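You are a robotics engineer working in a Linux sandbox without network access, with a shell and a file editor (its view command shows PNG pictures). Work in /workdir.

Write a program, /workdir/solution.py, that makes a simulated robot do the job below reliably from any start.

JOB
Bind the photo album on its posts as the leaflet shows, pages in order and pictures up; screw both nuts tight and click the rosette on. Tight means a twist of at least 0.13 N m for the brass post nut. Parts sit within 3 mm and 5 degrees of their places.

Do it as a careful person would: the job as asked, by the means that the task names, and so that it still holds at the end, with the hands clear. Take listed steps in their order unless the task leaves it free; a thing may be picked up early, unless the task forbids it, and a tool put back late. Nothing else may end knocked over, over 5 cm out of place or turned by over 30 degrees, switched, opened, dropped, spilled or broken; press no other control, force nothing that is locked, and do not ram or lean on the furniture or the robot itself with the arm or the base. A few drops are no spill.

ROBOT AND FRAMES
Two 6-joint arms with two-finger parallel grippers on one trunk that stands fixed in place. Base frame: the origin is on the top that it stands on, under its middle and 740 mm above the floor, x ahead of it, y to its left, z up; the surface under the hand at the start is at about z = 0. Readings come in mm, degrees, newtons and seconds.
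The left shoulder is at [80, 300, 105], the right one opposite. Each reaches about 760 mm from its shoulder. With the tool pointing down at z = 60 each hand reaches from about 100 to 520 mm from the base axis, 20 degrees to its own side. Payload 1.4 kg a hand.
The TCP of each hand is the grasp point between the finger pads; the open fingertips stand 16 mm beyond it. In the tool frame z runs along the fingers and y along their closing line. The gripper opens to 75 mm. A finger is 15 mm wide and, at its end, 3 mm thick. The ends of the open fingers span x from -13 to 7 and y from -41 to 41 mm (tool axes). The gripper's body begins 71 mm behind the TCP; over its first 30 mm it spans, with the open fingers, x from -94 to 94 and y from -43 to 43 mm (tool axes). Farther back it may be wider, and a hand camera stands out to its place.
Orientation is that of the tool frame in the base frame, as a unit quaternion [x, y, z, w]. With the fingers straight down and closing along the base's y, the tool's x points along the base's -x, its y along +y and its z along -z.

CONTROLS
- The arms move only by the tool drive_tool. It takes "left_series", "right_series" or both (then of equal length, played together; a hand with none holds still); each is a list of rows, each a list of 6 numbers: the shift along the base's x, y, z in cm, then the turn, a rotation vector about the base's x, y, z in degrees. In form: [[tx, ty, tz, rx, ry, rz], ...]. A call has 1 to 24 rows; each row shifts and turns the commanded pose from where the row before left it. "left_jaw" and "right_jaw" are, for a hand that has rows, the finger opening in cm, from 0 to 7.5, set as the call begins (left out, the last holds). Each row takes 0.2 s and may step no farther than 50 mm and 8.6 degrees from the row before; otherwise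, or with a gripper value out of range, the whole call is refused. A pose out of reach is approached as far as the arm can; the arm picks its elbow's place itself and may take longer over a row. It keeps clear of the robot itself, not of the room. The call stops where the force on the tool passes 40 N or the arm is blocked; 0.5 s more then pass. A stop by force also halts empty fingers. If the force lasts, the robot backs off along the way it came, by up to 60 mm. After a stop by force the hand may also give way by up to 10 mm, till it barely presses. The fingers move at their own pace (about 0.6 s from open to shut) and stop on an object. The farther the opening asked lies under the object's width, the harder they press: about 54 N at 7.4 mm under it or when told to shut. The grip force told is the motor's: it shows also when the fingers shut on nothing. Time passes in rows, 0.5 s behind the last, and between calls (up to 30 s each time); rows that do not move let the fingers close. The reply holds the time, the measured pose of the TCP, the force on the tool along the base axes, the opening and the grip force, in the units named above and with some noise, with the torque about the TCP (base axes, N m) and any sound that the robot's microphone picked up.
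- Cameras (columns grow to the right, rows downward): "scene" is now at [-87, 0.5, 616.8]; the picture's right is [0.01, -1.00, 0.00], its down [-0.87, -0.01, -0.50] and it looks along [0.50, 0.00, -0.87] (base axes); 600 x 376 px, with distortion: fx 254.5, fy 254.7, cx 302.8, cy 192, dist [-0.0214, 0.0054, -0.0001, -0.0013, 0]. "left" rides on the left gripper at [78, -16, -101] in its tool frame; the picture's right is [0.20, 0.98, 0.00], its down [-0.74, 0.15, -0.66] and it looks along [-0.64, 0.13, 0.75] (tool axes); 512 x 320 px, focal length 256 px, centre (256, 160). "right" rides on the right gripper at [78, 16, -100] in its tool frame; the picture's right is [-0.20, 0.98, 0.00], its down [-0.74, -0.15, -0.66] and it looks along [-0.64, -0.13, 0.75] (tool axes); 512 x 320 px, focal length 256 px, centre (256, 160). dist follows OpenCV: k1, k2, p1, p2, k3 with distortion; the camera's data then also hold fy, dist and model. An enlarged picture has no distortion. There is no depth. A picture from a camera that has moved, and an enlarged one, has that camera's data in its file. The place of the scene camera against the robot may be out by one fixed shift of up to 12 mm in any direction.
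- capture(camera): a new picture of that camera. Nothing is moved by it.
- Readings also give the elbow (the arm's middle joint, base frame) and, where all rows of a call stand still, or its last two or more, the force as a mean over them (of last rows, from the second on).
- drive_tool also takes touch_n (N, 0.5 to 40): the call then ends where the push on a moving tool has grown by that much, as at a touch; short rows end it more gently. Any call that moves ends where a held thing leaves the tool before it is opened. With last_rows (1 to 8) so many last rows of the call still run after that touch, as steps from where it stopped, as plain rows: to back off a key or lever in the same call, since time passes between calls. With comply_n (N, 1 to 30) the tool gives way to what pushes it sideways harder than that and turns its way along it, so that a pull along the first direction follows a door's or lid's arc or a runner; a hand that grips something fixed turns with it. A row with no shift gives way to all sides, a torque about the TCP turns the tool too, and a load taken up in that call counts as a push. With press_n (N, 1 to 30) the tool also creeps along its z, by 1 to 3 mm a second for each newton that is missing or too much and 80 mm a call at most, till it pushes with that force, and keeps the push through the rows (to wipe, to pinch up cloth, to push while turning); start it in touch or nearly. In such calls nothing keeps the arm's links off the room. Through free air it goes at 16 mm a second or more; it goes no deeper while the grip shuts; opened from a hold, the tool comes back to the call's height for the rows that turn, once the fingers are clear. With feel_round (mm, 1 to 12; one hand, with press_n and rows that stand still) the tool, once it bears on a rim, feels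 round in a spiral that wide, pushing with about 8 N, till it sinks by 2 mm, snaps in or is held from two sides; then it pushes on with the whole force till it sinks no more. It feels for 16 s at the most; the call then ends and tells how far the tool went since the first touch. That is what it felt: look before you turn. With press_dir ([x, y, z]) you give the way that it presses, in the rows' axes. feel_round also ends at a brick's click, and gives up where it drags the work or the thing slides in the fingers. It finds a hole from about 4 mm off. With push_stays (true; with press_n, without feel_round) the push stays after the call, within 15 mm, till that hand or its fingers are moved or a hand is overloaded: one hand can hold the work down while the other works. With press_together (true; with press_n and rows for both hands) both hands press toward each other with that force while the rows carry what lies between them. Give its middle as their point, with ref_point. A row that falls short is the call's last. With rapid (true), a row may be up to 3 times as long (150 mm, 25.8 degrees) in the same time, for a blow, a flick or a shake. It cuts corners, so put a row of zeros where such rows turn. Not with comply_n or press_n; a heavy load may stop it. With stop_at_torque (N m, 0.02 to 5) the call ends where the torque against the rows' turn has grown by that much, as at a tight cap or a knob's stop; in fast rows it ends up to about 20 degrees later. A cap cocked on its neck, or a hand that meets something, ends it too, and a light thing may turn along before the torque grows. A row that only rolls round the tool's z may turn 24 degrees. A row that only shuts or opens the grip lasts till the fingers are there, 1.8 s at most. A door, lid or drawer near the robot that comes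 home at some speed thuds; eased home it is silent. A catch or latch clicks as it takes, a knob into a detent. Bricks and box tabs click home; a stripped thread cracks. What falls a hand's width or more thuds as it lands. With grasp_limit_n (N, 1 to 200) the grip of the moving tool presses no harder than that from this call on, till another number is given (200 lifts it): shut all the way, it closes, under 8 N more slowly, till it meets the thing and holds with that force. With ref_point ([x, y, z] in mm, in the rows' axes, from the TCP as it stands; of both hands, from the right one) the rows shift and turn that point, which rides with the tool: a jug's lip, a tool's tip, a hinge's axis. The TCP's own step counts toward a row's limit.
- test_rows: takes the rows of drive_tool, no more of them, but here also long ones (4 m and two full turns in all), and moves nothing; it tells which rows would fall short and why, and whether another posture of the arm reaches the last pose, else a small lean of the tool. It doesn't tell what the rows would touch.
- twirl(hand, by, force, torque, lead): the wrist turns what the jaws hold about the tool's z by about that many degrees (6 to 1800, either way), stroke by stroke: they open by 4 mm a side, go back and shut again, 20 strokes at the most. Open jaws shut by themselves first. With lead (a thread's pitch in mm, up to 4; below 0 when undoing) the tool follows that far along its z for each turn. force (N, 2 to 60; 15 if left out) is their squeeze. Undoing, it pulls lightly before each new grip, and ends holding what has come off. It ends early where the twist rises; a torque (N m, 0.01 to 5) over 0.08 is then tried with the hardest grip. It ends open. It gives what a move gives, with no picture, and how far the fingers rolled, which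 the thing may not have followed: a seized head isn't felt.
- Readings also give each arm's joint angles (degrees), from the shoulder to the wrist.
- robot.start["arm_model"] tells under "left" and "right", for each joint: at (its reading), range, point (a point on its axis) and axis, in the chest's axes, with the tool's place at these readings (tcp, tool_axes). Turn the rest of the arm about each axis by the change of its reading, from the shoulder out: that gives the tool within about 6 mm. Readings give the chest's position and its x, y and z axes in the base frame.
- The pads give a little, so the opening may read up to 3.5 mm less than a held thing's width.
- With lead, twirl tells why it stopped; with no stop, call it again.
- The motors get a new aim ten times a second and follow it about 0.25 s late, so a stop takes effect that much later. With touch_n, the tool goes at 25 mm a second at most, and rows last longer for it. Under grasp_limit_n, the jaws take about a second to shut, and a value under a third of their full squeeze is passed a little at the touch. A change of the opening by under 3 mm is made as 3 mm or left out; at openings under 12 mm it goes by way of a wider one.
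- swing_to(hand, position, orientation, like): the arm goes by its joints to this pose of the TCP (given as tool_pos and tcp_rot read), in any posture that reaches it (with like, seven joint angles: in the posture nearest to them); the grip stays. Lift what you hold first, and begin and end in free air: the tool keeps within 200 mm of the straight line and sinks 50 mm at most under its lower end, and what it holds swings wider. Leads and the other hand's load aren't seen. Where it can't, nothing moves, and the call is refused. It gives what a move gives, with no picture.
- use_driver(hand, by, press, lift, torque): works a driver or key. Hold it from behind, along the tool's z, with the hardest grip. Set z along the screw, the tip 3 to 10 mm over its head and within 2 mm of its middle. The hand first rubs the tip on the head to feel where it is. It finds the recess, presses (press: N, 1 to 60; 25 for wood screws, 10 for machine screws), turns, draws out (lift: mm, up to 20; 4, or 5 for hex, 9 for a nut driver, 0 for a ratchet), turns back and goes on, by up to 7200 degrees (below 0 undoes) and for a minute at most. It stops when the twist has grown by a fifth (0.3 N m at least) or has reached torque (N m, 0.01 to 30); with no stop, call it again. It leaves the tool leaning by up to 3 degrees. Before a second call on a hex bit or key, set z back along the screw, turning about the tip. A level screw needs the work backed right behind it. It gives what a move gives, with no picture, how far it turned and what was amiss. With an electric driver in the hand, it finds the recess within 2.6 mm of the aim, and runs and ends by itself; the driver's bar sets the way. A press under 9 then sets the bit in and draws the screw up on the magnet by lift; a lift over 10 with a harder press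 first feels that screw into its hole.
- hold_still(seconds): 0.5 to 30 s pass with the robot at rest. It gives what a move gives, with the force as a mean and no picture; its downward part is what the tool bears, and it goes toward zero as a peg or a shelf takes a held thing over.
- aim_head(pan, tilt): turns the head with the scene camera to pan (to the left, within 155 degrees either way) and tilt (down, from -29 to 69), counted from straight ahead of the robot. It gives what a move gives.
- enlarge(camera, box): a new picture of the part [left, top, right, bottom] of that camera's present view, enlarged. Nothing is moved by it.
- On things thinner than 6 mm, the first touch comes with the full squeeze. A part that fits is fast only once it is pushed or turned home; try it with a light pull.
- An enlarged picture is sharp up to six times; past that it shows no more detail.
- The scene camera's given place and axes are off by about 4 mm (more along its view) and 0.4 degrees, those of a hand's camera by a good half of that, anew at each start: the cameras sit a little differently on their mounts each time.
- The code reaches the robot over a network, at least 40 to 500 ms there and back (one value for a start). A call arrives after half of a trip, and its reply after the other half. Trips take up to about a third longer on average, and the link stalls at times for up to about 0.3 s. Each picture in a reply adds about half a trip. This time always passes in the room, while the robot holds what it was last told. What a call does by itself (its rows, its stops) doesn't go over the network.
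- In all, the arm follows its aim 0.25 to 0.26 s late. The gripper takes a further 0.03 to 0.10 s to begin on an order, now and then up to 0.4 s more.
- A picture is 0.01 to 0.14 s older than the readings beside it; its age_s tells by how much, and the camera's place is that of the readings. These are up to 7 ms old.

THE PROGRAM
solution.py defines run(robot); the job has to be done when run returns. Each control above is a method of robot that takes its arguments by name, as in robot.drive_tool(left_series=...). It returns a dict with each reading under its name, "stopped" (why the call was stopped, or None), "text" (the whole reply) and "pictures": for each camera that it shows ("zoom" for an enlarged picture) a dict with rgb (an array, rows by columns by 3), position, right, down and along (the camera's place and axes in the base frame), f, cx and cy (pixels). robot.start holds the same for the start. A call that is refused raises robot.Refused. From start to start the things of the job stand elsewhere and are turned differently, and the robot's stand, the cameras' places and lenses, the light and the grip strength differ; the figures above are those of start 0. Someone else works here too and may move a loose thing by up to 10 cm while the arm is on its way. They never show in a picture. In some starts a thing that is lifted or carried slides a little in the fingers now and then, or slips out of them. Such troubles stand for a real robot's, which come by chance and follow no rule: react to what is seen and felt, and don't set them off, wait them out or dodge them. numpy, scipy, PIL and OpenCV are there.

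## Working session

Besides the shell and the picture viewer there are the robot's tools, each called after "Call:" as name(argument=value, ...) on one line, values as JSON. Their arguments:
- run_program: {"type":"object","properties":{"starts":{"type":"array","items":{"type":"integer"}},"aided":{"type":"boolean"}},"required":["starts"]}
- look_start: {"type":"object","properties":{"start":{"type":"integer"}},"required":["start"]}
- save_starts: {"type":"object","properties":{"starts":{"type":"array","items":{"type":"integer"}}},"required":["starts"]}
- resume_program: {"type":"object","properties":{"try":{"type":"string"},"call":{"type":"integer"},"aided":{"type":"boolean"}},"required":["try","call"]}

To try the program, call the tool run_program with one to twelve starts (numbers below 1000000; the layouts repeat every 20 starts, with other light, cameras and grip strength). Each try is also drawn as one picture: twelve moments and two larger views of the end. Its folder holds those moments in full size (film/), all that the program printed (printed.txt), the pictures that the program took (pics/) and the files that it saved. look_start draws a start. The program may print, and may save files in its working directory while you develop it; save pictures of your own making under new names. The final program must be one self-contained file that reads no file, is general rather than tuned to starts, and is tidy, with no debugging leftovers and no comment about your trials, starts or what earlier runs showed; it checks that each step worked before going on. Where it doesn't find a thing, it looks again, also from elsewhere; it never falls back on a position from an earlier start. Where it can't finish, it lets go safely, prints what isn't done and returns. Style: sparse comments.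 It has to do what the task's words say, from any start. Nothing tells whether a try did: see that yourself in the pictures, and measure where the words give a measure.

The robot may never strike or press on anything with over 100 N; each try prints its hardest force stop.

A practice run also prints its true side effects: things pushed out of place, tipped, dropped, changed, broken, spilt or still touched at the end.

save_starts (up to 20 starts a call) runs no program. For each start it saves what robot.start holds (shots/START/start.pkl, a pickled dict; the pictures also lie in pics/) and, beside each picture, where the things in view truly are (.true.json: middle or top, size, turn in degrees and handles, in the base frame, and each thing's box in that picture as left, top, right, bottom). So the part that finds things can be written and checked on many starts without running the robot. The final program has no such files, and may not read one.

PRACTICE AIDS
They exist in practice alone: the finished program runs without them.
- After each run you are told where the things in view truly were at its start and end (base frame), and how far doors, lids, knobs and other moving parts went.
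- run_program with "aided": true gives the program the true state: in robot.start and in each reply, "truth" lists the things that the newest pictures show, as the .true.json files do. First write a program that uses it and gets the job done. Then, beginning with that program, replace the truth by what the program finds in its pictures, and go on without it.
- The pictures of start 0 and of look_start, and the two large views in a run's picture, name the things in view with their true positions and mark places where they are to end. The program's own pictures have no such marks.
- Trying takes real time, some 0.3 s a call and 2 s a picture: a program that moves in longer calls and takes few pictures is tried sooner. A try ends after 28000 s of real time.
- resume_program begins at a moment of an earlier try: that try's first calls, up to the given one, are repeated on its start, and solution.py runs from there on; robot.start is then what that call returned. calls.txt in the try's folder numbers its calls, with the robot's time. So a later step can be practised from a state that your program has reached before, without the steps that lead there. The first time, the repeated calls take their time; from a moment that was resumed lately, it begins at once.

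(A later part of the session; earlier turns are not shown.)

```bash
cd /workdir; cat src/1_geom.py src/2_vision.py
```

```text
"""Binds the photo album: threads pages, spacers and cover on the posts, screws both nuts down, clicks the rosette on.

Lengths are in mm, poses are 4 x 4 matrices in the base frame. A flat part's origin is the middle of its
underside, with x toward its holes; a round part's origin is the middle of its underside, with z as its axis.
"""
import cv2
import numpy as np
from scipy.spatial.transform import Rotation

LEAFLET = ['blue', 'spacer', 'yellow', 'spacer', 'pink', 'spacer', 'green', 'spacer', 'orange', 'spacer', 'cover']
TABLE, MAT, RAILS = 0.0, 9.0, 19.0
POSTS = np.array([[20.0, -50.0], [20.0, 50.0]])
POST_TOP = 56.0
STUD = np.array([-7.0, 0.0])
FINGERTIP = 16.0
UP = np.array([0.0, 0.0, 1.0])


class Trouble(Exception):
    pass


def unit(v):
    return v / (np.linalg.norm(v, axis=-1, keepdims=True) + 1e-12)


def turn(vector):
    return cv2.Rodrigues(np.asarray(vector, float))[0]


def turn_of(R):
    return Rotation.from_matrix(R[:3, :3]).as_rotvec()


def pose(p=(0, 0, 0), R=np.eye(3)):
    T = np.eye(4)
    T[:3, :3], T[:3, 3] = R, p
    return T


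def spin(x=0.0, y=0.0, z=0.0):
    return pose(R=turn(np.radians([x, y, z])))


def shift(x=0.0, y=0.0, z=0.0):
    return pose((x, y, z))


def inv(T):
    return pose(-T[:3, :3].T @ T[:3, 3], T[:3, :3].T)


def carry(T, points):
    return np.asarray(points, float) @ T[:3, :3].T + T[:3, 3]


def nudge(T, d):
    """Shifts a pose by d[:3] and turns it about its own origin by d[3:], both in base axes."""
    return pose(T[:3, 3] + d[:3], turn(d[3:]) @ T[:3, :3])


def between(A, B):
    return np.r_[B[:3, 3] - A[:3, 3], turn_of(B[:3, :3] @ A[:3, :3].T)]


def apart(A, B):
    d = between(A, B)
    return np.linalg.norm(d[:3]), np.degrees(np.linalg.norm(d[3:]))


def heading(T):
    return np.degrees(np.arctan2(T[1, 0], T[0, 0]))


def lean(T):
    return np.degrees(np.arccos(np.clip(T[2, 2], -1, 1)))


def level(T):
    return shift(*T[:3, 3]) @ spin(z=heading(T))


def pointing(yaw, tilt=0.0):
    """Tool orientation: fingers down, turned by yaw, then tilted about the closing line (below 0 lowers the camera)."""
    return spin(z=yaw) @ spin(y=180) @ spin(y=tilt)


def spread(mm, degrees):
    """Covariance of a pose from its standard deviations."""
    return np.diag(np.r_[np.ones(3) * mm, np.radians(np.ones(3) * degrees)] ** 2)


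def block(xs, ys, zs):
    return np.array([[x, y, z] for x in xs for y in ys for z in zs], float)


def lathe(profile, at=(0, 0), n=32):
    a = np.arange(n) * 2 * np.pi / n
    return np.vstack([np.c_[at[0] + r * np.cos(a), at[1] + r * np.sin(a), np.full(n, z)] for r, z in profile])


# Colours as (log red/green, log blue/green), relative to the grey mat.
HUES = dict(blue=(-0.36, 0.37), yellow=(0.19, -0.78), pink=(0.6, 0.25), green=(-0.48, -0.43), orange=(0.54, -0.6),
            cover=(-0.5, 0.03), back=(-0.5, 0.03), spacer=(0.27, -0.39), posts=(0.26, -0.8), nut=(0.28, -0.95),
            rosette=(1.05, 0.05))
PAGES = ('blue', 'yellow', 'pink', 'green', 'orange')
PHOTO = ((-25, 9), (-67, 67))
LABELS = [((-18, 0), (22, 66)), ((-18, 0), (-66, -22))]


def half_width(kind):
    return 8.0 if kind == 'spacer' else 28.0


def thickness(kind):
    return dict(spacer=4.0, cover=4.0, back=5.0, nut=14.0, rosette=12.0).get(kind, 3.0)


def holes(kind):
    return POSTS - [20.0 * (kind == 'spacer'), 0]


def shapes(kind):
    """Convex pieces whose outlines show in a picture: the 'body', an 'inlay' of other colour, or a 'hole'."""
    if kind == 'posts':
        tip = [(2.4, POST_TOP - 10), (2.4, POST_TOP - 1.5), (1.4, POST_TOP)]
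        return [('tip', lathe(tip, at, 16)) for at in POSTS]
    if kind == 'nut':
        return [('body', lathe([(6.5, 0), (10.4, 3.5), (10.4, 13), (9.6, 14)]))]
    if kind == 'rosette':
        return [('body', lathe([(13.6, 0), (13.6, 9), (11, 12)]))]
    w, t = half_width(kind), thickness(kind)
    out = [('body', block((-w, w), (-75, 75), (0, t)))]
    if kind != 'back':
        out += [('hole', lathe([(3.1, t)], at, 24)) for at in holes(kind)]
    if kind in PAGES:
        out.append(('inlay', block(*PHOTO, (t, t + 4))))
    if kind == 'cover':
        out += [('inlay', block(*label, (t,))) for label in LABELS]
    return out


def chroma(rgb):
    log = np.log(np.maximum(rgb, 0) + 6)
    return np.stack([log[..., 0] - log[..., 1], log[..., 2] - log[..., 1]], -1)


def likeness(colours, hue, pale=1.0):
    """0 to 1: how well chroma values fit a hue, with more room in saturation than in tint."""
    size = np.linalg.norm(hue)
    along = colours @ hue / size ** 2
    across = colours @ np.array([-hue[1], hue[0]]) / size / (0.05 + 0.2 * size)
    return np.clip((along / pale - 0.35) / 0.35, 0, 1) * np.clip((2.1 - along) / 0.5, 0, 1) * np.exp(-0.5 * across ** 2)


class Thing:
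    def __init__(self, kind, T):
        self.kind, self.T = kind, T
        self.shapes = shapes(kind) if kind in HUES else []

    @property
    def p(self):
        return self.T[:3, 3]

    def points(self):
        return carry(self.T, np.vstack([points for _, points in self.shapes]))


class View:
    """A picture. Its camera is a Thing that several views may share."""

    def __init__(self, picture, camera, cast):
        self.rgb = picture['rgb'].astype(np.float32)
        self.f, self.centre = picture['f'], np.array([picture['cx'], picture['cy']], float)
        self.camera, self.cast = camera, cast
        self.size = np.array(self.rgb.shape[1::-1])
        self.clear = np.ones(self.rgb.shape[:2], np.float32)

    def project(self, points):
        q = (points - self.camera.p) @ self.camera.T[:3, :3]
        return q[..., :2] / np.maximum(q[..., 2:], 1) * self.f + self.centre - 0.5, q[..., 2]

    def on_plane(self, uv, z):
        ray = self.camera.T[:3, :3] @ np.r_[(np.asarray(uv) + 0.5 - self.centre) / self.f, 1]
        return self.camera.p + ray * (z - self.camera.p[2]) / min(ray[2], -1e-3)

    def sample(self, image, uv):
        grid = uv.reshape(len(uv), -1, 2).astype(np.float32)
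        return cv2.remap(image, grid, None, cv2.INTER_LINEAR).reshape(uv.shape[:-1] + image.shape[2:])

    def sees(self, points):
        uv, depth = self.project(np.atleast_2d(points))
        return (self.sample(self.clear, uv) > 0.99) & (depth > 15)

    def hide(self, points, margin=3):
        uv, depth = self.project(points)
        if depth.max() > 10:
            hull = cv2.convexHull(np.clip(uv, -8000, 8000).round().astype(np.int32))
            cv2.fillConvexPoly(self.clear, hull, 0)
            cv2.polylines(self.clear, [hull], True, 0, 2 * margin)

    def colours(self, rgb):
        return chroma(rgb) - self.cast

    def plan(self, xs, ys, z):
        """The picture laid flat on a level plane (rows along x, columns along y), and where it is valid."""
        uv, depth = self.project(np.stack([*np.meshgrid(xs, ys, indexing='ij'), np.full((len(xs), len(ys)), z)], -1))
        return self.sample(self.rgb, uv), self.sample(self.clear, uv) * (depth > 15)

    def outline(self, points, step):
        """Points along the outline of a convex piece, their outward normals in the picture, and their segments."""
        uv, depth = self.project(points)
        if depth.min() < 5 or (uv.max(0) < 0).any() or (uv.min(0) > self.size).any():
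            return None
        a = cv2.convexHull(uv.astype(np.float32), returnPoints=False)[:, 0]
        b = np.roll(a, -1)
        length = np.linalg.norm(uv[b] - uv[a], axis=1) + 1e-9
        ends = np.cumsum(length)
        step = np.clip(ends[-1] / 20, 1.0, step)
        s = np.arange(step / 2, ends[-1], max(step, ends[-1] / 600))
        k = np.searchsorted(ends, s)
        t = 1 - (ends[k] - s) / length[k]
        if len(points) <= 8:
            straight = np.minimum(t, 1 - t) * length[k] > 2
            k, t = k[straight], t[straight]
        a, b = a[k], b[k]
        t = t * depth[a] / (t * depth[a] + (1 - t) * depth[b])
        normal = unit(uv[b] - uv[a]) @ np.array([[0, -1], [1, 0]])
        normal *= np.sign(((uv[a] - uv.mean(0)) * normal).sum(1))[:, None]
        return points[a] + (points[b] - points[a]) * t[:, None], normal, a, b


class Edges:
    """Where the outlines of one thing are found in one view."""

    def __init__(self, view, thing, reach):
        self.view, self.thing = view, thing
        hue, rows, self.tried, self.holes = np.array(HUES[thing.kind]), [np.zeros((0, 8))], 0, []
        self.pale = self.sheen(hue) if thing.kind in LEAFLET + ['back'] else 1.0
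        for role, local in thing.shapes:
            points = carry(thing.T, local)
            found = view.outline(points, 4.0)
            if found is None or (role in ('hole', 'inlay') and (view.camera.p - thing.p) @ thing.T[:3, 2] < 0):
                continue
            X, normal, a, b = found
            low = np.maximum(local[a, 2], local[b, 2]) < local[:, 2].min() + 0.01
            low &= np.ptp(local[:, 2]) > 0
            keep = view.sees(X) & ~(low & (role == 'tip')) if len(X) else np.zeros(0, bool)
            if keep.sum() < 4:
                continue
            X, normal, low = X[keep], normal[keep] * (1 if role in ('body', 'tip') else -1), low[keep]
            uv, depth = view.project(X)
            span = min(reach, 3.0) if role == 'hole' else reach
            offset, good = self.search(uv, normal, np.clip(span * view.f / np.median(depth), 2, 40), hue, role)
            weight = np.where(low, 0.3, 1.0) * dict(tip=2.0, hole=1.5).get(role, 1.0)
            rows.append(np.c_[carry(inv(thing.T), X), uv + normal * offset[:, None], normal, weight][good])
            self.tried += len(X)
            if role == 'hole':
                self.holes.append(good.mean())
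        rows = np.vstack(rows)
        self.local, self.uv, self.normal, self.weight = rows[:, :3], rows[:, 3:5], rows[:, 5:7], rows[:, 7]

    def sheen(self, hue):
        """How much of its saturation a flat part's top keeps; seen at a slant it pales."""
        w = half_width(self.thing.kind)
        X = carry(self.thing.T, block((w - 12, w - 8, w - 4), np.linspace(-70, 70, 15), (thickness(self.thing.kind),)))
        X = X[self.view.sees(X)]
        if len(X) < 6:
            return 1.0
        colours = self.view.colours(self.view.sample(self.view.rgb, self.view.project(X)[0]))
        return float(np.clip(np.percentile(colours @ hue, 35) / (hue @ hue), 0.3, 1))

    def search(self, uv, normal, span, hue, role):
        view = self.view
        s = np.arange(-np.ceil(span) - 3, np.ceil(span) + 3.1, 0.5)
        tangent = normal[:, ::-1] * [1, -1]
        grid = (uv[:, None, None] + normal[:, None, None] * s[:, None, None]
                + tangent[:, None, None] * np.array([-1.0, 0, 1])[:, None])
        rgb, clear = view.sample(view.rgb, grid).mean(2), view.sample(view.clear, grid).min(2) > 0.99
        like = likeness(view.colours(rgb), hue, self.pale)
        if role == 'hole':
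            light = np.log(rgb.sum(2) + 18)
            like = like * np.exp(-0.5 * ((light - np.median(light[:, :4])) / 0.14) ** 2)
        inner, outer = (rgb[:, 1:-11] + rgb[:, 3:-9]) / 2, (rgb[:, 9:-3] + rgb[:, 11:-1]) / 2
        step = (like[:, 1:-11] + like[:, 3:-9] - like[:, 9:-3] - like[:, 11:-1]) / 2 * (clear[:, 1:-11] & clear[:, 11:-1])
        change, s = rgb[:, 5:-7] - rgb[:, 7:-5], s[6:-6]
        slope = np.maximum((change * unit(inner - outer)).sum(2), 0)
        best = (np.maximum(step, 0) ** 2 * np.sqrt(slope) * np.exp(-0.5 * (s / span) ** 2)).argmax(1)
        each = np.arange(len(uv))
        slope = np.maximum((change * unit(inner - outer)[each, best][:, None]).sum(2), 0) ** 2
        offset = s[best]
        for _ in range(2):
            w = slope * np.exp(-0.5 * (s - offset[:, None]) ** 2 / 1.2 ** 2) + 1e-12
            offset = (w * s).sum(1) / w.sum(1)
        return offset, (step[each, best] > 0.35) & (np.abs(offset - s[best]) < 2)

    def misfit(self):
        """Distances in pixels, their slopes against a shift of the points, the points, and pixels per mm."""
        view = self.view
        X = carry(self.thing.T, self.local)
        uv, depth = view.project(X)
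        flat = (uv + 0.5 - view.centre) / view.f
        slope = np.c_[self.normal, -(self.normal * flat).sum(1)] @ view.camera.T[:3, :3].T * (view.f / depth)[:, None]
        return ((uv - self.uv) * self.normal).sum(1), slope, X, view.f / depth

    def hits(self):
        r, _, _, scale = self.misfit()
        return int((np.abs(r) < np.maximum(1.0, 0.6 * scale)).sum())


class Fit:
    """Moves the free things (cameras or parts, each with a prior covariance) till the outlines match the views."""

    def __init__(self, views, things, free, reaches=(4, 2, 1, 1)):
        self.slot = {thing: slice(6 * i, 6 * i + 6) for i, thing in enumerate(free)}
        first = {thing: thing.T.copy() for thing in free}
        for reach in reaches:
            self.edges = [Edges(view, thing, reach) for view in views for thing in things]
            for _ in range(4):
                H, g = np.zeros((6 * len(free),) * 2), np.zeros(6 * len(free))
                for thing, k in self.slot.items():
                    H[k, k] = np.linalg.inv(free[thing])
                    g[k] = H[k, k] @ between(first[thing], thing.T)
                for edges in self.edges:
                    if len(edges.uv) < 4:
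                        continue
                    r, slope, X, scale = edges.misfit()
                    J = np.zeros((len(r), len(g)))
                    for thing, sign in ((edges.thing, 1), (edges.view.camera, -1)):
                        if thing in self.slot:
                            J[:, self.slot[thing]] = sign * np.c_[slope, np.cross(X - thing.p, slope)]
                    soft = np.maximum(0.5, 0.25 * reach * scale)
                    w = edges.weight / (1 + (r / soft) ** 2) / (1 + soft ** 2) * 0.8
                    H += J.T @ (J * w[:, None])
                    g += J.T @ (w * r)
                d = -np.linalg.solve(H, g) if free else g
                for thing, k in self.slot.items():
                    thing.T = nudge(thing.T, d[k])
        self.cov = np.linalg.inv(H) if free else H
        DBG.fit(self, views, things)  #dbg

    def covariance(self, thing):
        return self.cov[self.slot[thing], self.slot[thing]]

    def count(self, thing=None, view=None):
        """How many outline points were found where they belong, and which share that is of those in sight."""
        chosen = [e for e in self.edges if thing in (None, e.thing) and view in (None, e.view)]
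        hits = sum(e.hits() for e in chosen)
        return hits, hits / max(1, sum(e.tried for e in chosen))

    def holds(self, thing=None, view=None, hits=30, share=0.5):
        n, part = self.count(thing, view)
        return n >= hits and part >= share


def stencil(kind, yaw, mm):
    """Weights that add up a flat part's colour where it belongs and take it off around it and on its inlays."""
    k = np.arange(-86, 86.1, mm)
    x, y = np.moveaxis(np.stack(np.meshgrid(k, k, indexing='ij'), -1) @ spin(z=yaw)[:2, :2], -1, 0)
    w = half_width(kind)
    body = (np.abs(x) < w) & (np.abs(y) < 75)
    rim = (np.abs(x) < w + 9) & (np.abs(y) < 84) & ~((np.abs(x) < w + 3) & (np.abs(y) < 78))
    inlay = np.zeros_like(body)
    for xs, ys in [PHOTO] if kind in PAGES else LABELS if kind == 'cover' else []:
        inlay |= (x > xs[0]) & (x < xs[1]) & (y > ys[0]) & (y < ys[1])
    body &= ~inlay
    return (body / body.sum() - rim / rim.sum() - 0.7 * inlay / max(1, inlay.sum())).astype(np.float32)


def spot_flat(view, kind, xs, ys, z, most, mm=2.0):
    """Rough poses of flat parts of one kind within a region, best first."""
    xs, ys = np.arange(xs[0] - 90, xs[1] + 90, mm), np.arange(ys[0] - 90, ys[1] + 90, mm)
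    rgb, clear = view.plan(xs, ys, z + thickness(kind))
    like = (likeness(view.colours(rgb), np.array(HUES[kind])) * clear).astype(np.float32)
    yaws = np.arange(-84, 96, 6) if kind in ('spacer', 'back') else np.arange(-174, 186, 6)
    best, which = np.full(like.shape, -1.0, np.float32), np.zeros(like.shape)
    for yaw in yaws:
        score = cv2.filter2D(like, -1, stencil(kind, yaw, mm), borderType=cv2.BORDER_CONSTANT)
        which[score > best] = yaw
        best = np.maximum(best, score)
    edge = int(88 / mm)
    best[:edge], best[-edge:], best[:, :edge], best[:, -edge:] = -1, -1, -1, -1
    X, Y = np.meshgrid(xs, ys, indexing='ij')
    found = []
    while len(found) < most and best.max() > 0.2:
        i = np.unravel_index(best.argmax(), best.shape)
        T = shift(X[i], Y[i], z) @ spin(z=which[i])
        found.append(Thing(kind, T))
        local = np.abs(np.stack([X - X[i], Y - Y[i]], -1) @ T[:2, :2])
        best[(local[..., 0] < 1.6 * half_width(kind)) & (local[..., 1] < 100)] = -1
    return found


def swing_camera(view, things, degrees):
    """Coarse search for the turn of a camera that lays the things' colours on their models."""
    colours = view.colours(cv2.GaussianBlur(view.rgb, (0, 0), 1))
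    a = np.radians(np.arange(-degrees, degrees + 0.1, 0.7))
    turns = view.camera.T[:3, :3] @ Rotation.from_rotvec(block(a, a, a[::3])).as_matrix()
    score = np.zeros(len(turns))
    for thing in things:
        if thing.kind in LEAFLET + ['back']:
            like = (likeness(colours, np.array(HUES[thing.kind])) * view.clear).astype(np.float32)
            like, w, ys = cv2.GaussianBlur(like, (0, 0), 1.5), half_width(thing.kind), np.linspace(-70, 70, 8)
            for xs, along, weight in (((3 - w, w - 4), ys, 1), ((-w - 7, w + 7), ys, -0.8), ((0,), (-71, 71), 2), ((0,), (-83, 83), -2)):
                q = np.einsum('nj,kji->kni', carry(thing.T, block(xs, along, (3,))) - view.camera.p, turns)
                score += weight * view.sample(like, q[..., :2] / np.maximum(q[..., 2:], 1) * view.f + view.centre).sum(1)
    view.camera.T = pose(view.camera.p, turns[score.argmax()])


def picture_pose(picture):
    axes = np.array([picture['right'], picture['down'], picture['along']]).T
    return pose(picture['position'], Rotation.from_matrix(axes).as_matrix())


def frame(T, f, centre, size, points, most=6.0):
    """The box to enlarge so that it holds the points."""
    q = carry(inv(T), points)
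    uv = q[:, :2] / np.maximum(q[:, 2:], 10) * f + centre
    low, high = np.clip(uv.min(0), 0, size), np.clip(uv.max(0), 0, size)
    half = size / 2 * np.clip(((high - low) / size).max(), 1 / most, 0.9)
    middle = np.clip((low + high) / 2, half, size - half)
    return [int(round(v)) for v in (*(middle - half), *(middle + half))]


class Head:
    """The scene camera. Once aimed it stays put, so one corrected pose serves for all its pictures."""

    def __init__(self, robot):
        self.robot, self.cast = robot, np.zeros(2)

    def aim(self, pan, tilt):
        self.robot.aim_head(pan=pan, tilt=tilt)
        self.robot.hold_still(seconds=0.5)
        picture = self.robot.capture(camera='scene')['pictures']['scene']
        self.camera = Thing('camera', picture_pose(picture))
        self.lens = picture['f'], np.array([picture['cx'], picture['cy']]), np.array(picture['rgb'].shape[1::-1])

    def look(self, points):
        box = frame(self.camera.T, *self.lens, points)
        return View(self.robot.enlarge(camera='scene', box=box)['pictures']['zoom'], self.camera, self.cast)


def colour_cast(view, xs, ys):
    """Chroma of the grey mat, taken as the commonest nearly neutral colour in a region."""
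    rgb, clear = view.plan(np.arange(*xs, 4.0), np.arange(*ys, 4.0), MAT)
    rgb = rgb[(clear > 0.99) & (rgb.mean(-1) > 60) & (rgb.max(-1) < 245)]
    colours, cast = chroma(rgb), np.zeros(2)
    for width in (0.15, 0.1, 0.06):
        near = np.linalg.norm(colours - cast, axis=1) < width
        if near.sum() > 50:
            cast = np.median(colours[near], axis=0)
    return cast
```

```bash
cd /workdir; cat src/3_arm.py src/4_job.py
```

```text
JOINTS = [0, 1, 3, 4, 5, 6]
APEX = np.array([[2.0, -39.3, 17.0], [2.0, 39.3, 17.0]])
CAMERA = np.vstack([block((55, 100), (-42, 42), (-85, -135)), block((-10,), (-20, 20), (-110, -150))])
TIP = block((-7, 3.5), (0,), (16.5,))
TUCKED = np.radians([0, -15, 112, 66, 90, 0])


def gripper(gap):
    """Convex pieces of a hand, in its tool frame."""
    pieces = []
    for side in (-1, 1):
        h = gap / 2
        knee = np.vstack([block((-30, 5), (h,), (-10,)), block((-28, 3), (h + 9,), (-10,))])
        tip = block((-7, 4), (h, h + 3), (17,))
        root = np.vstack([block((-60, 8), (h,), (-62,)), block((-60,), (h,), (-37,)), block((-60, 3), (h + 29,), (-62, -48))])
        pieces += [np.vstack([knee, tip]) * [1, side, 1], np.vstack([knee, root]) * [1, side, 1]]
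    return pieces + [block((-80, 12), (-50, 50), (-56, -95)), block((-80, -9), (-36, 36), (-95, -190))]


class Arm:
    """One arm, with a model of how its true pose differs from its readings, learnt from its camera.

    The error terms are: joint offsets (6), sag under gravity (6), the place of the arm's foot (6),
    the camera's seat on the hand (6) and the hand's seat on the wrist (3).
    """

    def __init__(self, robot, side):
        self.robot, self.side, self.sign = robot, side, 1 if side == 'left' else -1
        model, chest = robot.start['arm_model'][side], np.array(robot.start['chest position'])
        self.zero, self.limits = np.radians(model['at'])[JOINTS], np.radians(model['range'])[JOINTS]
        self.pivots, self.axes = np.array(model['point'])[JOINTS] + chest, unit(np.array(model['axis'])[JOINTS])
        self.home = pose(model['tcp'] + chest, Rotation.from_matrix(np.array(model['tool_axes']).T).as_matrix())
        self.errors = np.zeros(27)
        self.doubt = np.diag(np.r_[np.radians([2.5] * 6 + [0, 0.1, 0.1, 0.4, 0.8, 0]), [6, 6, 3], np.radians([0.3] * 3),
                                   [2.0] * 3, np.radians([0.25] * 3), [3.0] * 3] ** 2)
        self.take(robot.start)
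        picture = robot.start['pictures'][side]
        self.mount = inv(self.reading) @ picture_pose(picture)
        self.lens = picture['f'], np.array([picture['cx'], picture['cy']]), np.array(picture['rgb'].shape[1::-1])
        self.cast, self.fix, self.views = np.zeros(2), np.eye(4), 0

    def take(self, reply):
        side = self.side
        self.reading = pose(reply[side + '_tool_pos'], Rotation.from_quat(reply[side + '_tcp_rot']).as_matrix())
        self.q = np.radians(reply[side + '_joint angles'])[JOINTS]
        self.gap, self.force = reply[side + '_finger_gap'], np.array(reply[side + '_force'])
        return reply

    def chain(self, q):
        T, pivots, axes = np.eye(4), np.zeros((6, 3)), np.zeros((6, 3))
        for i in range(6):
            pivots[i], axes[i] = carry(T, self.pivots[i]), T[:3, :3] @ self.axes[i]
            R = turn(self.axes[i] * (q[i] - self.zero[i]))
            T = T @ pose(self.pivots[i] - R @ self.pivots[i], R)
        return T @ self.home, pivots, axes

    def warp(self, q, errors=None):
        """What has to be put before a read pose to give the true one."""
        errors = self.errors if errors is None else errors
        T, pivots, axes = self.chain(q)
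        centres = np.vstack([(pivots[1:4] + pivots[2:5]) / 2, pivots[5], (2 * pivots[5] + T[:3, 3]) / 3])
        weights = np.array([0.015, 0.010, 0.0045, 0.004, 0.009])
        torque = np.array([(np.cross(UP, centres - pivots[i]) @ axes[i] * weights)[max(i - 1, 0):].sum() for i in range(6)])
        bent = self.chain(q + errors[:6] + errors[6:12] * (torque - [0, 8.5, 5.8, 0, 0, 0]))[0]
        foot = shift(*self.pivots[0])
        return nudge(foot, errors[12:18]) @ inv(foot) @ bent @ shift(*errors[24:27]) @ inv(T)

    def seat(self, errors=None):
        return nudge(self.mount, (self.errors if errors is None else errors)[18:24])

    @property
    def T(self):
        return self.fix @ self.warp(self.q) @ self.reading

    def learn(self, residual, noise):
        """Kalman update of the error terms from a function that gives what a measurement misses by."""
        r = residual(self.errors)
        J = np.array([(r - residual(self.errors + 1e-4 * e)) / 1e-4 for e in np.eye(len(self.errors))]).T
        gain = self.doubt @ J.T @ np.linalg.inv(J @ self.doubt @ J.T + noise)
        self.errors = self.errors + gain @ r
        self.doubt = self.doubt - gain @ J @ self.doubt

    def learn_camera(self, T, cov):
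        DBG.log('cam', self.side, 'miss', between(self.warp(self.q) @ self.reading, T @ inv(self.seat())) * [1, 1, 1, 57.3, 57.3, 57.3], 'sd', np.sqrt(np.diag(cov))[:3])  #dbg
        self.learn(lambda e: between(self.warp(self.q, e) @ self.reading @ self.seat(e), T), cov + spread(0.8, 0.2))
        self.fix = T @ inv(self.warp(self.q) @ self.reading @ self.seat())
        self.views += 1

    def learn_fingers(self, views):
        """Finds the open fingertips, which stay put while the background changes, and so the camera's seat."""
        f, centre, _ = self.lens
        light = cv2.resize(np.mean([v.rgb.mean(2) for v in views], 0), None, fx=4, fy=4, interpolation=cv2.INTER_CUBIC)

        def expected(errors):
            q = carry(inv(self.seat(errors)), APEX)
            return q[:, :2] / q[:, 2:] * f + centre

        tips = []
        for u, v in (expected(np.zeros(27)) * 4).astype(int):
            patch = light[v - 64:v + 80, u - 64:u + 64]
            dark, bright = np.percentile(patch[-30:], 8), np.median(patch[:30])
            count, labels = cv2.connectedComponents((patch < 0.55 * dark + 0.45 * bright).astype(np.uint8))
            rows, columns = np.nonzero(labels == 1 + np.bincount(labels[-1], minlength=count + 1)[1:].argmax())
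            if bright < 1.3 * dark or len(rows) < 500 or rows.min() < 4:
                return False
            tips.append([(u - 63.5 + columns[rows < rows.min() + 10].mean()) / 4, (v - 64 + rows.min()) / 4])
        miss = np.array(tips) - expected(np.zeros(27))
        DBG.log('fingers', self.side, miss.ravel())  #dbg
        if np.abs(miss[0] - miss[1]).max() > 7:
            return False
        self.learn(lambda e: (tips - expected(e)).ravel(), np.eye(4) * 0.5 ** 2)
        return True

    def solve(self, T, seed=None):
        """Joint readings that put the tool truly at T, or None."""
        q = self.facing(T[:3, 3]) if seed is None else seed.copy()
        for _ in range(2):
            goal = inv(self.warp(q)) @ T
            for _ in range(30):
                at, pivots, axes = self.chain(q)
                miss = between(at, goal) * [1, 1, 1, 200, 200, 200]
                if np.abs(miss).max() < 0.01:
                    break
                J = np.vstack([np.cross(axes, at[:3, 3] - pivots).T, 200 * axes.T])
                d = np.linalg.solve(J.T @ J + 20 * np.eye(6), J.T @ miss)
                q = np.clip(q + d * min(1, 0.5 / np.abs(d).max()), self.limits[:, 0] - 0.3, self.limits[:, 1] + 0.3)
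            else:
                return None
        return q

    def facing(self, point):
        q = np.radians([0, 15, 100, 60, 90, 0])
        d = point - self.pivots[0]
        q[0] = np.arctan2(d[1], d[0]) * self.axes[0, 2]
        return q

    def room(self, q):
        """Degrees left to the nearest joint limit or to a stretched elbow."""
        if q is None:
            return -90.0
        return np.degrees(min((q - self.limits[:, 0]).min(), (self.limits[:, 1] - q).min(), (q[2] - 0.3) / 2))

    def within_reach(self, T):
        """The pose, drawn in toward the arm's foot as far as that is needed."""
        inward = unit((self.pivots[0] - T[:3, 3]) * [1, 1, 0])
        for mm in range(0, 100, 8):
            if self.room(self.solve(shift(*inward * mm) @ T)) > 2.5:
                return shift(*inward * mm) @ T
        return T

    def rows(self, poses):
        steps = [between(a, b) for a, b in zip([self.reading] + poses[:-1], poses)]
        return [[float(v) for v in np.r_[d[:3] / 10, np.degrees(d[3:])]] for d in steps]

    def drive(self, rows, jaw=None, **options):
        if jaw is not None:
            options[self.side + '_jaw'] = float(np.clip(jaw, 0, 75)) / 10
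        for i in range(0, len(rows), 24):
            reply = self.take(self.robot.drive_tool(**{self.side + '_series': rows[i:i + 24]}, **options))
            DBG.reply(self, reply)  #dbg
            if reply['stopped']:
                break
        return reply

    def rest(self):
        return self.take(self.robot.hold_still(seconds=0.5))

    def jaw(self, opening, **options):
        return self.drive([[0.0] * 6] * 2, opening, **options)

    def follow(self, way, jaw=None, **options):
        """Moves the command through a series of shifts and turns (base axes), each counted from where it stands."""
        back = self.warp(self.q)[:3, :3].T
        steps = np.diff(np.vstack([way, way[-1], way[-1]]), axis=0, prepend=0)
        return self.drive(np.c_[steps[:, :3] @ back.T / 10, np.degrees(steps[:, 3:] @ back.T)].tolist(), jaw, **options)

    def slide(self, d, pace=15.0, jaw=None, **options):
        n = int(max(1, np.ceil(np.linalg.norm(d[:3]) / pace), np.ceil(np.degrees(np.linalg.norm(d[3:])) / 6)))
        return self.follow(np.outer(np.arange(1, n + 1) / n, d), jaw, **options)

    def move(self, T, pace=15.0, jaw=None, within=None, **options):
        """Takes the tool straight to a true pose; with `within`, corrects till it rests that near."""
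        for _ in range(1 if within is None else 4):
            goal = inv(self.fix) @ T
            q = self.solve(goal, self.q)
            if q is None:
                raise Trouble('a pose is out of reach')
            d = between(self.reading, inv(self.warp(q)) @ goal)
            n = int(max(1, np.ceil(np.linalg.norm(d[:3]) / pace), np.ceil(np.degrees(np.linalg.norm(d[3:])) / 6)))
            reply = self.drive(self.rows([nudge(self.reading, d * min(1, (i + 1) / n)) for i in range(n + 1)]), jaw, **options)
            mm, degrees = apart(self.T, T)
            if reply['stopped'] or within is None or (mm < within and degrees < within):
                break
        return reply

    def path(self, q):
        qs = [self.q + (q - self.q) * t for t in np.linspace(0, 1, 200)]
        poses = [self.chain(k)[0] for k in qs]
        cost = np.cumsum([0] + [max(mm / 38, degrees / 7) for mm, degrees in map(apart, poses[:-1], poses[1:])])
        n = int(np.ceil(cost[-1])) + 1
        marks = np.r_[0.5, np.ones(n - 2), 0.5].cumsum() / (n - 1) if n > 2 else np.arange(1, n + 1) / n
        return [self.chain(self.q + (q - self.q) * t)[0] for t in np.interp(marks * cost[-1], cost, np.linspace(0, 1, 200))]

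    def sweep(self, q, jaw=None):
        """Takes the joints evenly to these readings."""
        self.fix = np.eye(4)
        for _ in range(3):
            reply = self.drive(self.rows(self.path(q)), jaw)
            if reply['stopped']:
                raise Trouble(f'the {self.side} arm was stopped on its way: {reply["stopped"]}')
            if apart(self.reading, self.chain(q)[0])[0] < 15 and np.abs(self.q - q).max() < 0.1:
                return
        raise Trouble(f'the {self.side} arm does not get where it should')

    def travel(self, T, jaw=None):
        q = self.solve(T)
        if self.room(q) < 0:
            raise Trouble('a pose is out of reach')
        if self.outward() > 40 and self.outward(q) < 30:
            self.park(20)
        self.sweep(q, jaw)

    def outward(self, q=None):
        return np.degrees((self.q if q is None else q)[0]) * self.axes[0, 2] * self.sign

    def park(self, degrees=20):
        """Folds the arm over its foot, turned outward."""
        q = TUCKED.copy()
        q[0] = np.radians(degrees) * self.axes[0, 2] * self.sign
        if np.abs(self.q - q).max() < 0.05:
            return
        if np.abs(self.q - q)[1:3].max() > 0.3 and degrees > self.outward() + 25:
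            self.sweep(np.r_[self.q[0] + (q[0] - self.q[0]) * 0.2, q[1:]])
        self.sweep(q)

    def look(self, points=None, most=4.0):
        """A view from this hand's camera, enlarged on the points if there are any."""
        if points is None:
            picture = self.robot.capture(camera=self.side)['pictures'][self.side]
        else:
            box = frame(self.T @ self.seat(), *self.lens, points, most)
            picture = self.robot.enlarge(camera=self.side, box=box)['pictures']['zoom']
        self.reading = picture_pose(picture) @ inv(self.mount)
        view = View(picture, Thing('camera', self.T @ self.seat()), self.cast)
        self.mask(view, 2 if points is None else 4)
        return view

    def mask(self, view, margin=4):
        T = self.T
        foreign = np.linalg.norm(view.camera.p - carry(T, self.mount[:3, 3])) > 40
        for piece in gripper(self.gap) + [CAMERA] * int(foreign):
            view.hide(carry(T, piece), margin)

    def aimed(self, point, azimuth, elevation, distance):
        """The tool pose whose camera looks at a point from that side."""
        seat = self.seat()
        x, _, z = seat[:3, 2]
        tilt = np.degrees(np.arcsin(min(1, np.sin(np.radians(elevation)) / np.hypot(x, z))) - np.arctan2(z, -x))
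        axis = (pointing(0, tilt) @ seat)[:3, 2]
        T = pointing(azimuth + 180 - np.degrees(np.arctan2(axis[1], axis[0])), tilt)
        return shift(*(point - carry(T @ seat, (0, 0, distance)))) @ T


LYING = spread((8, 8, 0.05), (0.02, 0.02, 6))


def around(thing, margin):
    points = thing.points()
    return block(*zip(points.min(0) - margin, points.max(0) + margin))


class Job:
    def __init__(self, robot):
        self.robot, self.head = robot, Head(robot)
        self.arms = [Arm(robot, 'left'), Arm(robot, 'right')]
        self.loose, self.stack, self.back, self.posts = [], [], None, None

    def other(self, arm):
        return self.arms[1 - self.arms.index(arm)]

    def landmarks(self):
        return self.loose + [self.stack[-1] if self.stack else self.back, self.posts]

    def confirm(self, thing, views):
        """Fits a rough find in an enlarged scene picture and tells whether it is what it seemed."""
        view = next((v for v in views if v.sees(around(thing, 6)).all()), None)
        if view is None:
            view = self.head.look(around(thing, 12))
            views.append(view)
        fit = Fit([view], [thing], {thing: spread((8, 8, 8), (0.5, 0.5, 6))}, (6, 3, 1.5, 1))
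        DBG.log('confirm', thing.kind, thing.p, heading(thing.T), fit.count(), fit.edges[0].holes)  #dbg
        return fit.holds(share=0.55) and (thing.kind == 'back' or max(fit.edges[0].holes, default=0) > 0.4)

    def survey(self):
        """Finds the album and the flat parts, and corrects the scene camera by their known sizes."""
        for arm in self.arms:
            arm.park(80)
        for pan in (12, 35, -15):
            self.head.aim(pan, 55)
            xs, ys = (150, 560), (-330 + 8 * (pan - 12), 600 + 8 * (pan - 12))
            wide = self.head.look(block(xs, ys, (MAT,)))
            self.head.cast[:] = colour_cast(wide, xs, ys)
            views, self.loose = [], []
            self.back = next((t for t in spot_flat(wide, 'back', xs, ys, MAT, 4) if self.has_posts(t, views)), None)
            if self.back is None:
                continue
            xs, ys = self.back.p[0] + np.array([-220, 200]), self.back.p[1] + np.array([-300, 300])
            wide = self.head.look(block(xs, ys, (MAT,)))
            for kind in sorted(set(LEAFLET)):
                for thing in spot_flat(wide, kind, xs, ys, RAILS, LEAFLET.count(kind) + 3):
                    wanted = sum(t.kind == kind for t in self.loose) < LEAFLET.count(kind)
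                    if wanted and np.linalg.norm(thing.p - self.back.p) > 40 and self.confirm(thing, views):
                        self.loose.append(thing)
            if len(self.loose) >= 6:
                break
        else:
            raise Trouble('the album and its parts were not found')
        things = self.loose + [self.back]
        for thing in things:
            eye, z = self.head.camera.p, MAT if thing is self.back else RAILS
            thing.T = shift(*(eye + (thing.p - eye) * (z - eye[2]) / (thing.p[2] - eye[2]))) @ spin(z=heading(thing.T))
        was = self.head.camera.T  #dbg
        Fit(views, things, {self.head.camera: spread((0.1, 0.1, 10), (0.5, 0.5, 0.01)), **{t: LYING for t in things}}, (3, 2, 1, 1))
        self.posts = Thing('posts', self.back.T.copy())
        Fit(views, [self.posts], {self.posts: spread((2, 2, 0.01), (0.01, 0.01, 1))}, (2, 1, 1))
        DBG.log('head', between(was, self.head.camera.T) * [1, 1, 1, 57.3, 57.3, 57.3], 'cast', self.head.cast)  #dbg
        for t in things + [self.posts]: DBG.log(t.kind, t.p, heading(t.T))  #dbg

    def has_posts(self, back, views):
        if not self.confirm(back, views):
            return False
        view = self.head.look(around(Thing('posts', back.T), 25))
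        for T in (back.T, back.T @ spin(z=180)):
            posts = Thing('posts', T.copy())
            fit = Fit([view], [posts], {posts: spread((3, 3, 1), (0.1, 0.1, 1))}, (4, 2, 1))
            DBG.log('posts', posts.p, fit.count())  #dbg
            if fit.holds(hits=14, share=0.5):
                back.T = T
                views.append(view)
                return True
        return False

    def locate(self, arm, view, without=None):
        """Finds the true pose of a hand's camera from the things in its view, and lets the arm learn from it."""
        things = [t for t in self.landmarks() if t is not without]
        camera, guess = view.camera, view.camera.T
        for search in ([9] if arm.views == 0 else [0, 4]):
            camera.T = guess
            if search:
                swing_camera(view, things, search)
            rough = search or arm.views < 4
            fit = Fit([view], things, {camera: spread(10, 3) if rough else spread(2, 0.5)}, (10, 6, 3, 1.5, 1) if rough else (4, 2, 1, 1))
            DBG.log('locate', arm.side, search, fit.count())  #dbg
            if fit.holds(hits=100, share=0.45):
                arm.learn_camera(camera.T, fit.covariance(camera))
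                return True
        camera.T = guess
        return False

    def calibrate(self, arm):
        self.other(arm).park()
        views = []
        for x, y, yaw, tilt in ((0, 150, 90, -10), (-20, 90, 50, 0), (-60, 200, 10, -20), (10, 130, 105, 5), (-90, 100, 60, -30), (40, 160, 90, -25)):
            y = arm.sign * np.clip(arm.sign * self.back.p[1] + y, 10, 400)
            T = shift(self.back.p[0] + x, y, 135) @ pointing(-arm.sign * yaw, tilt)
            for _ in range(4):
                if arm.room(arm.solve(T)) > 3:
                    arm.travel(T, 75)
                    view = arm.look()
                    if not views:
                        arm.cast[:] = colour_cast(view, self.back.p[0] + np.array([-150, 180]), self.back.p[1] + np.array([-270, 270]))
                    self.locate(arm, view)
                    views.append(view)
                    break
                T = shift(-25, 0, -5) @ T
        if arm.views < 2:
            raise Trouble(f'the {arm.side} hand camera does not recognise the board')
        arm.learn_fingers(views)
        DBG.log('errors', arm.side, np.degrees(arm.errors[:6]), arm.errors[12:15], arm.errors[18:21], arm.errors[24:], 'cast', arm.cast)  #dbg
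```

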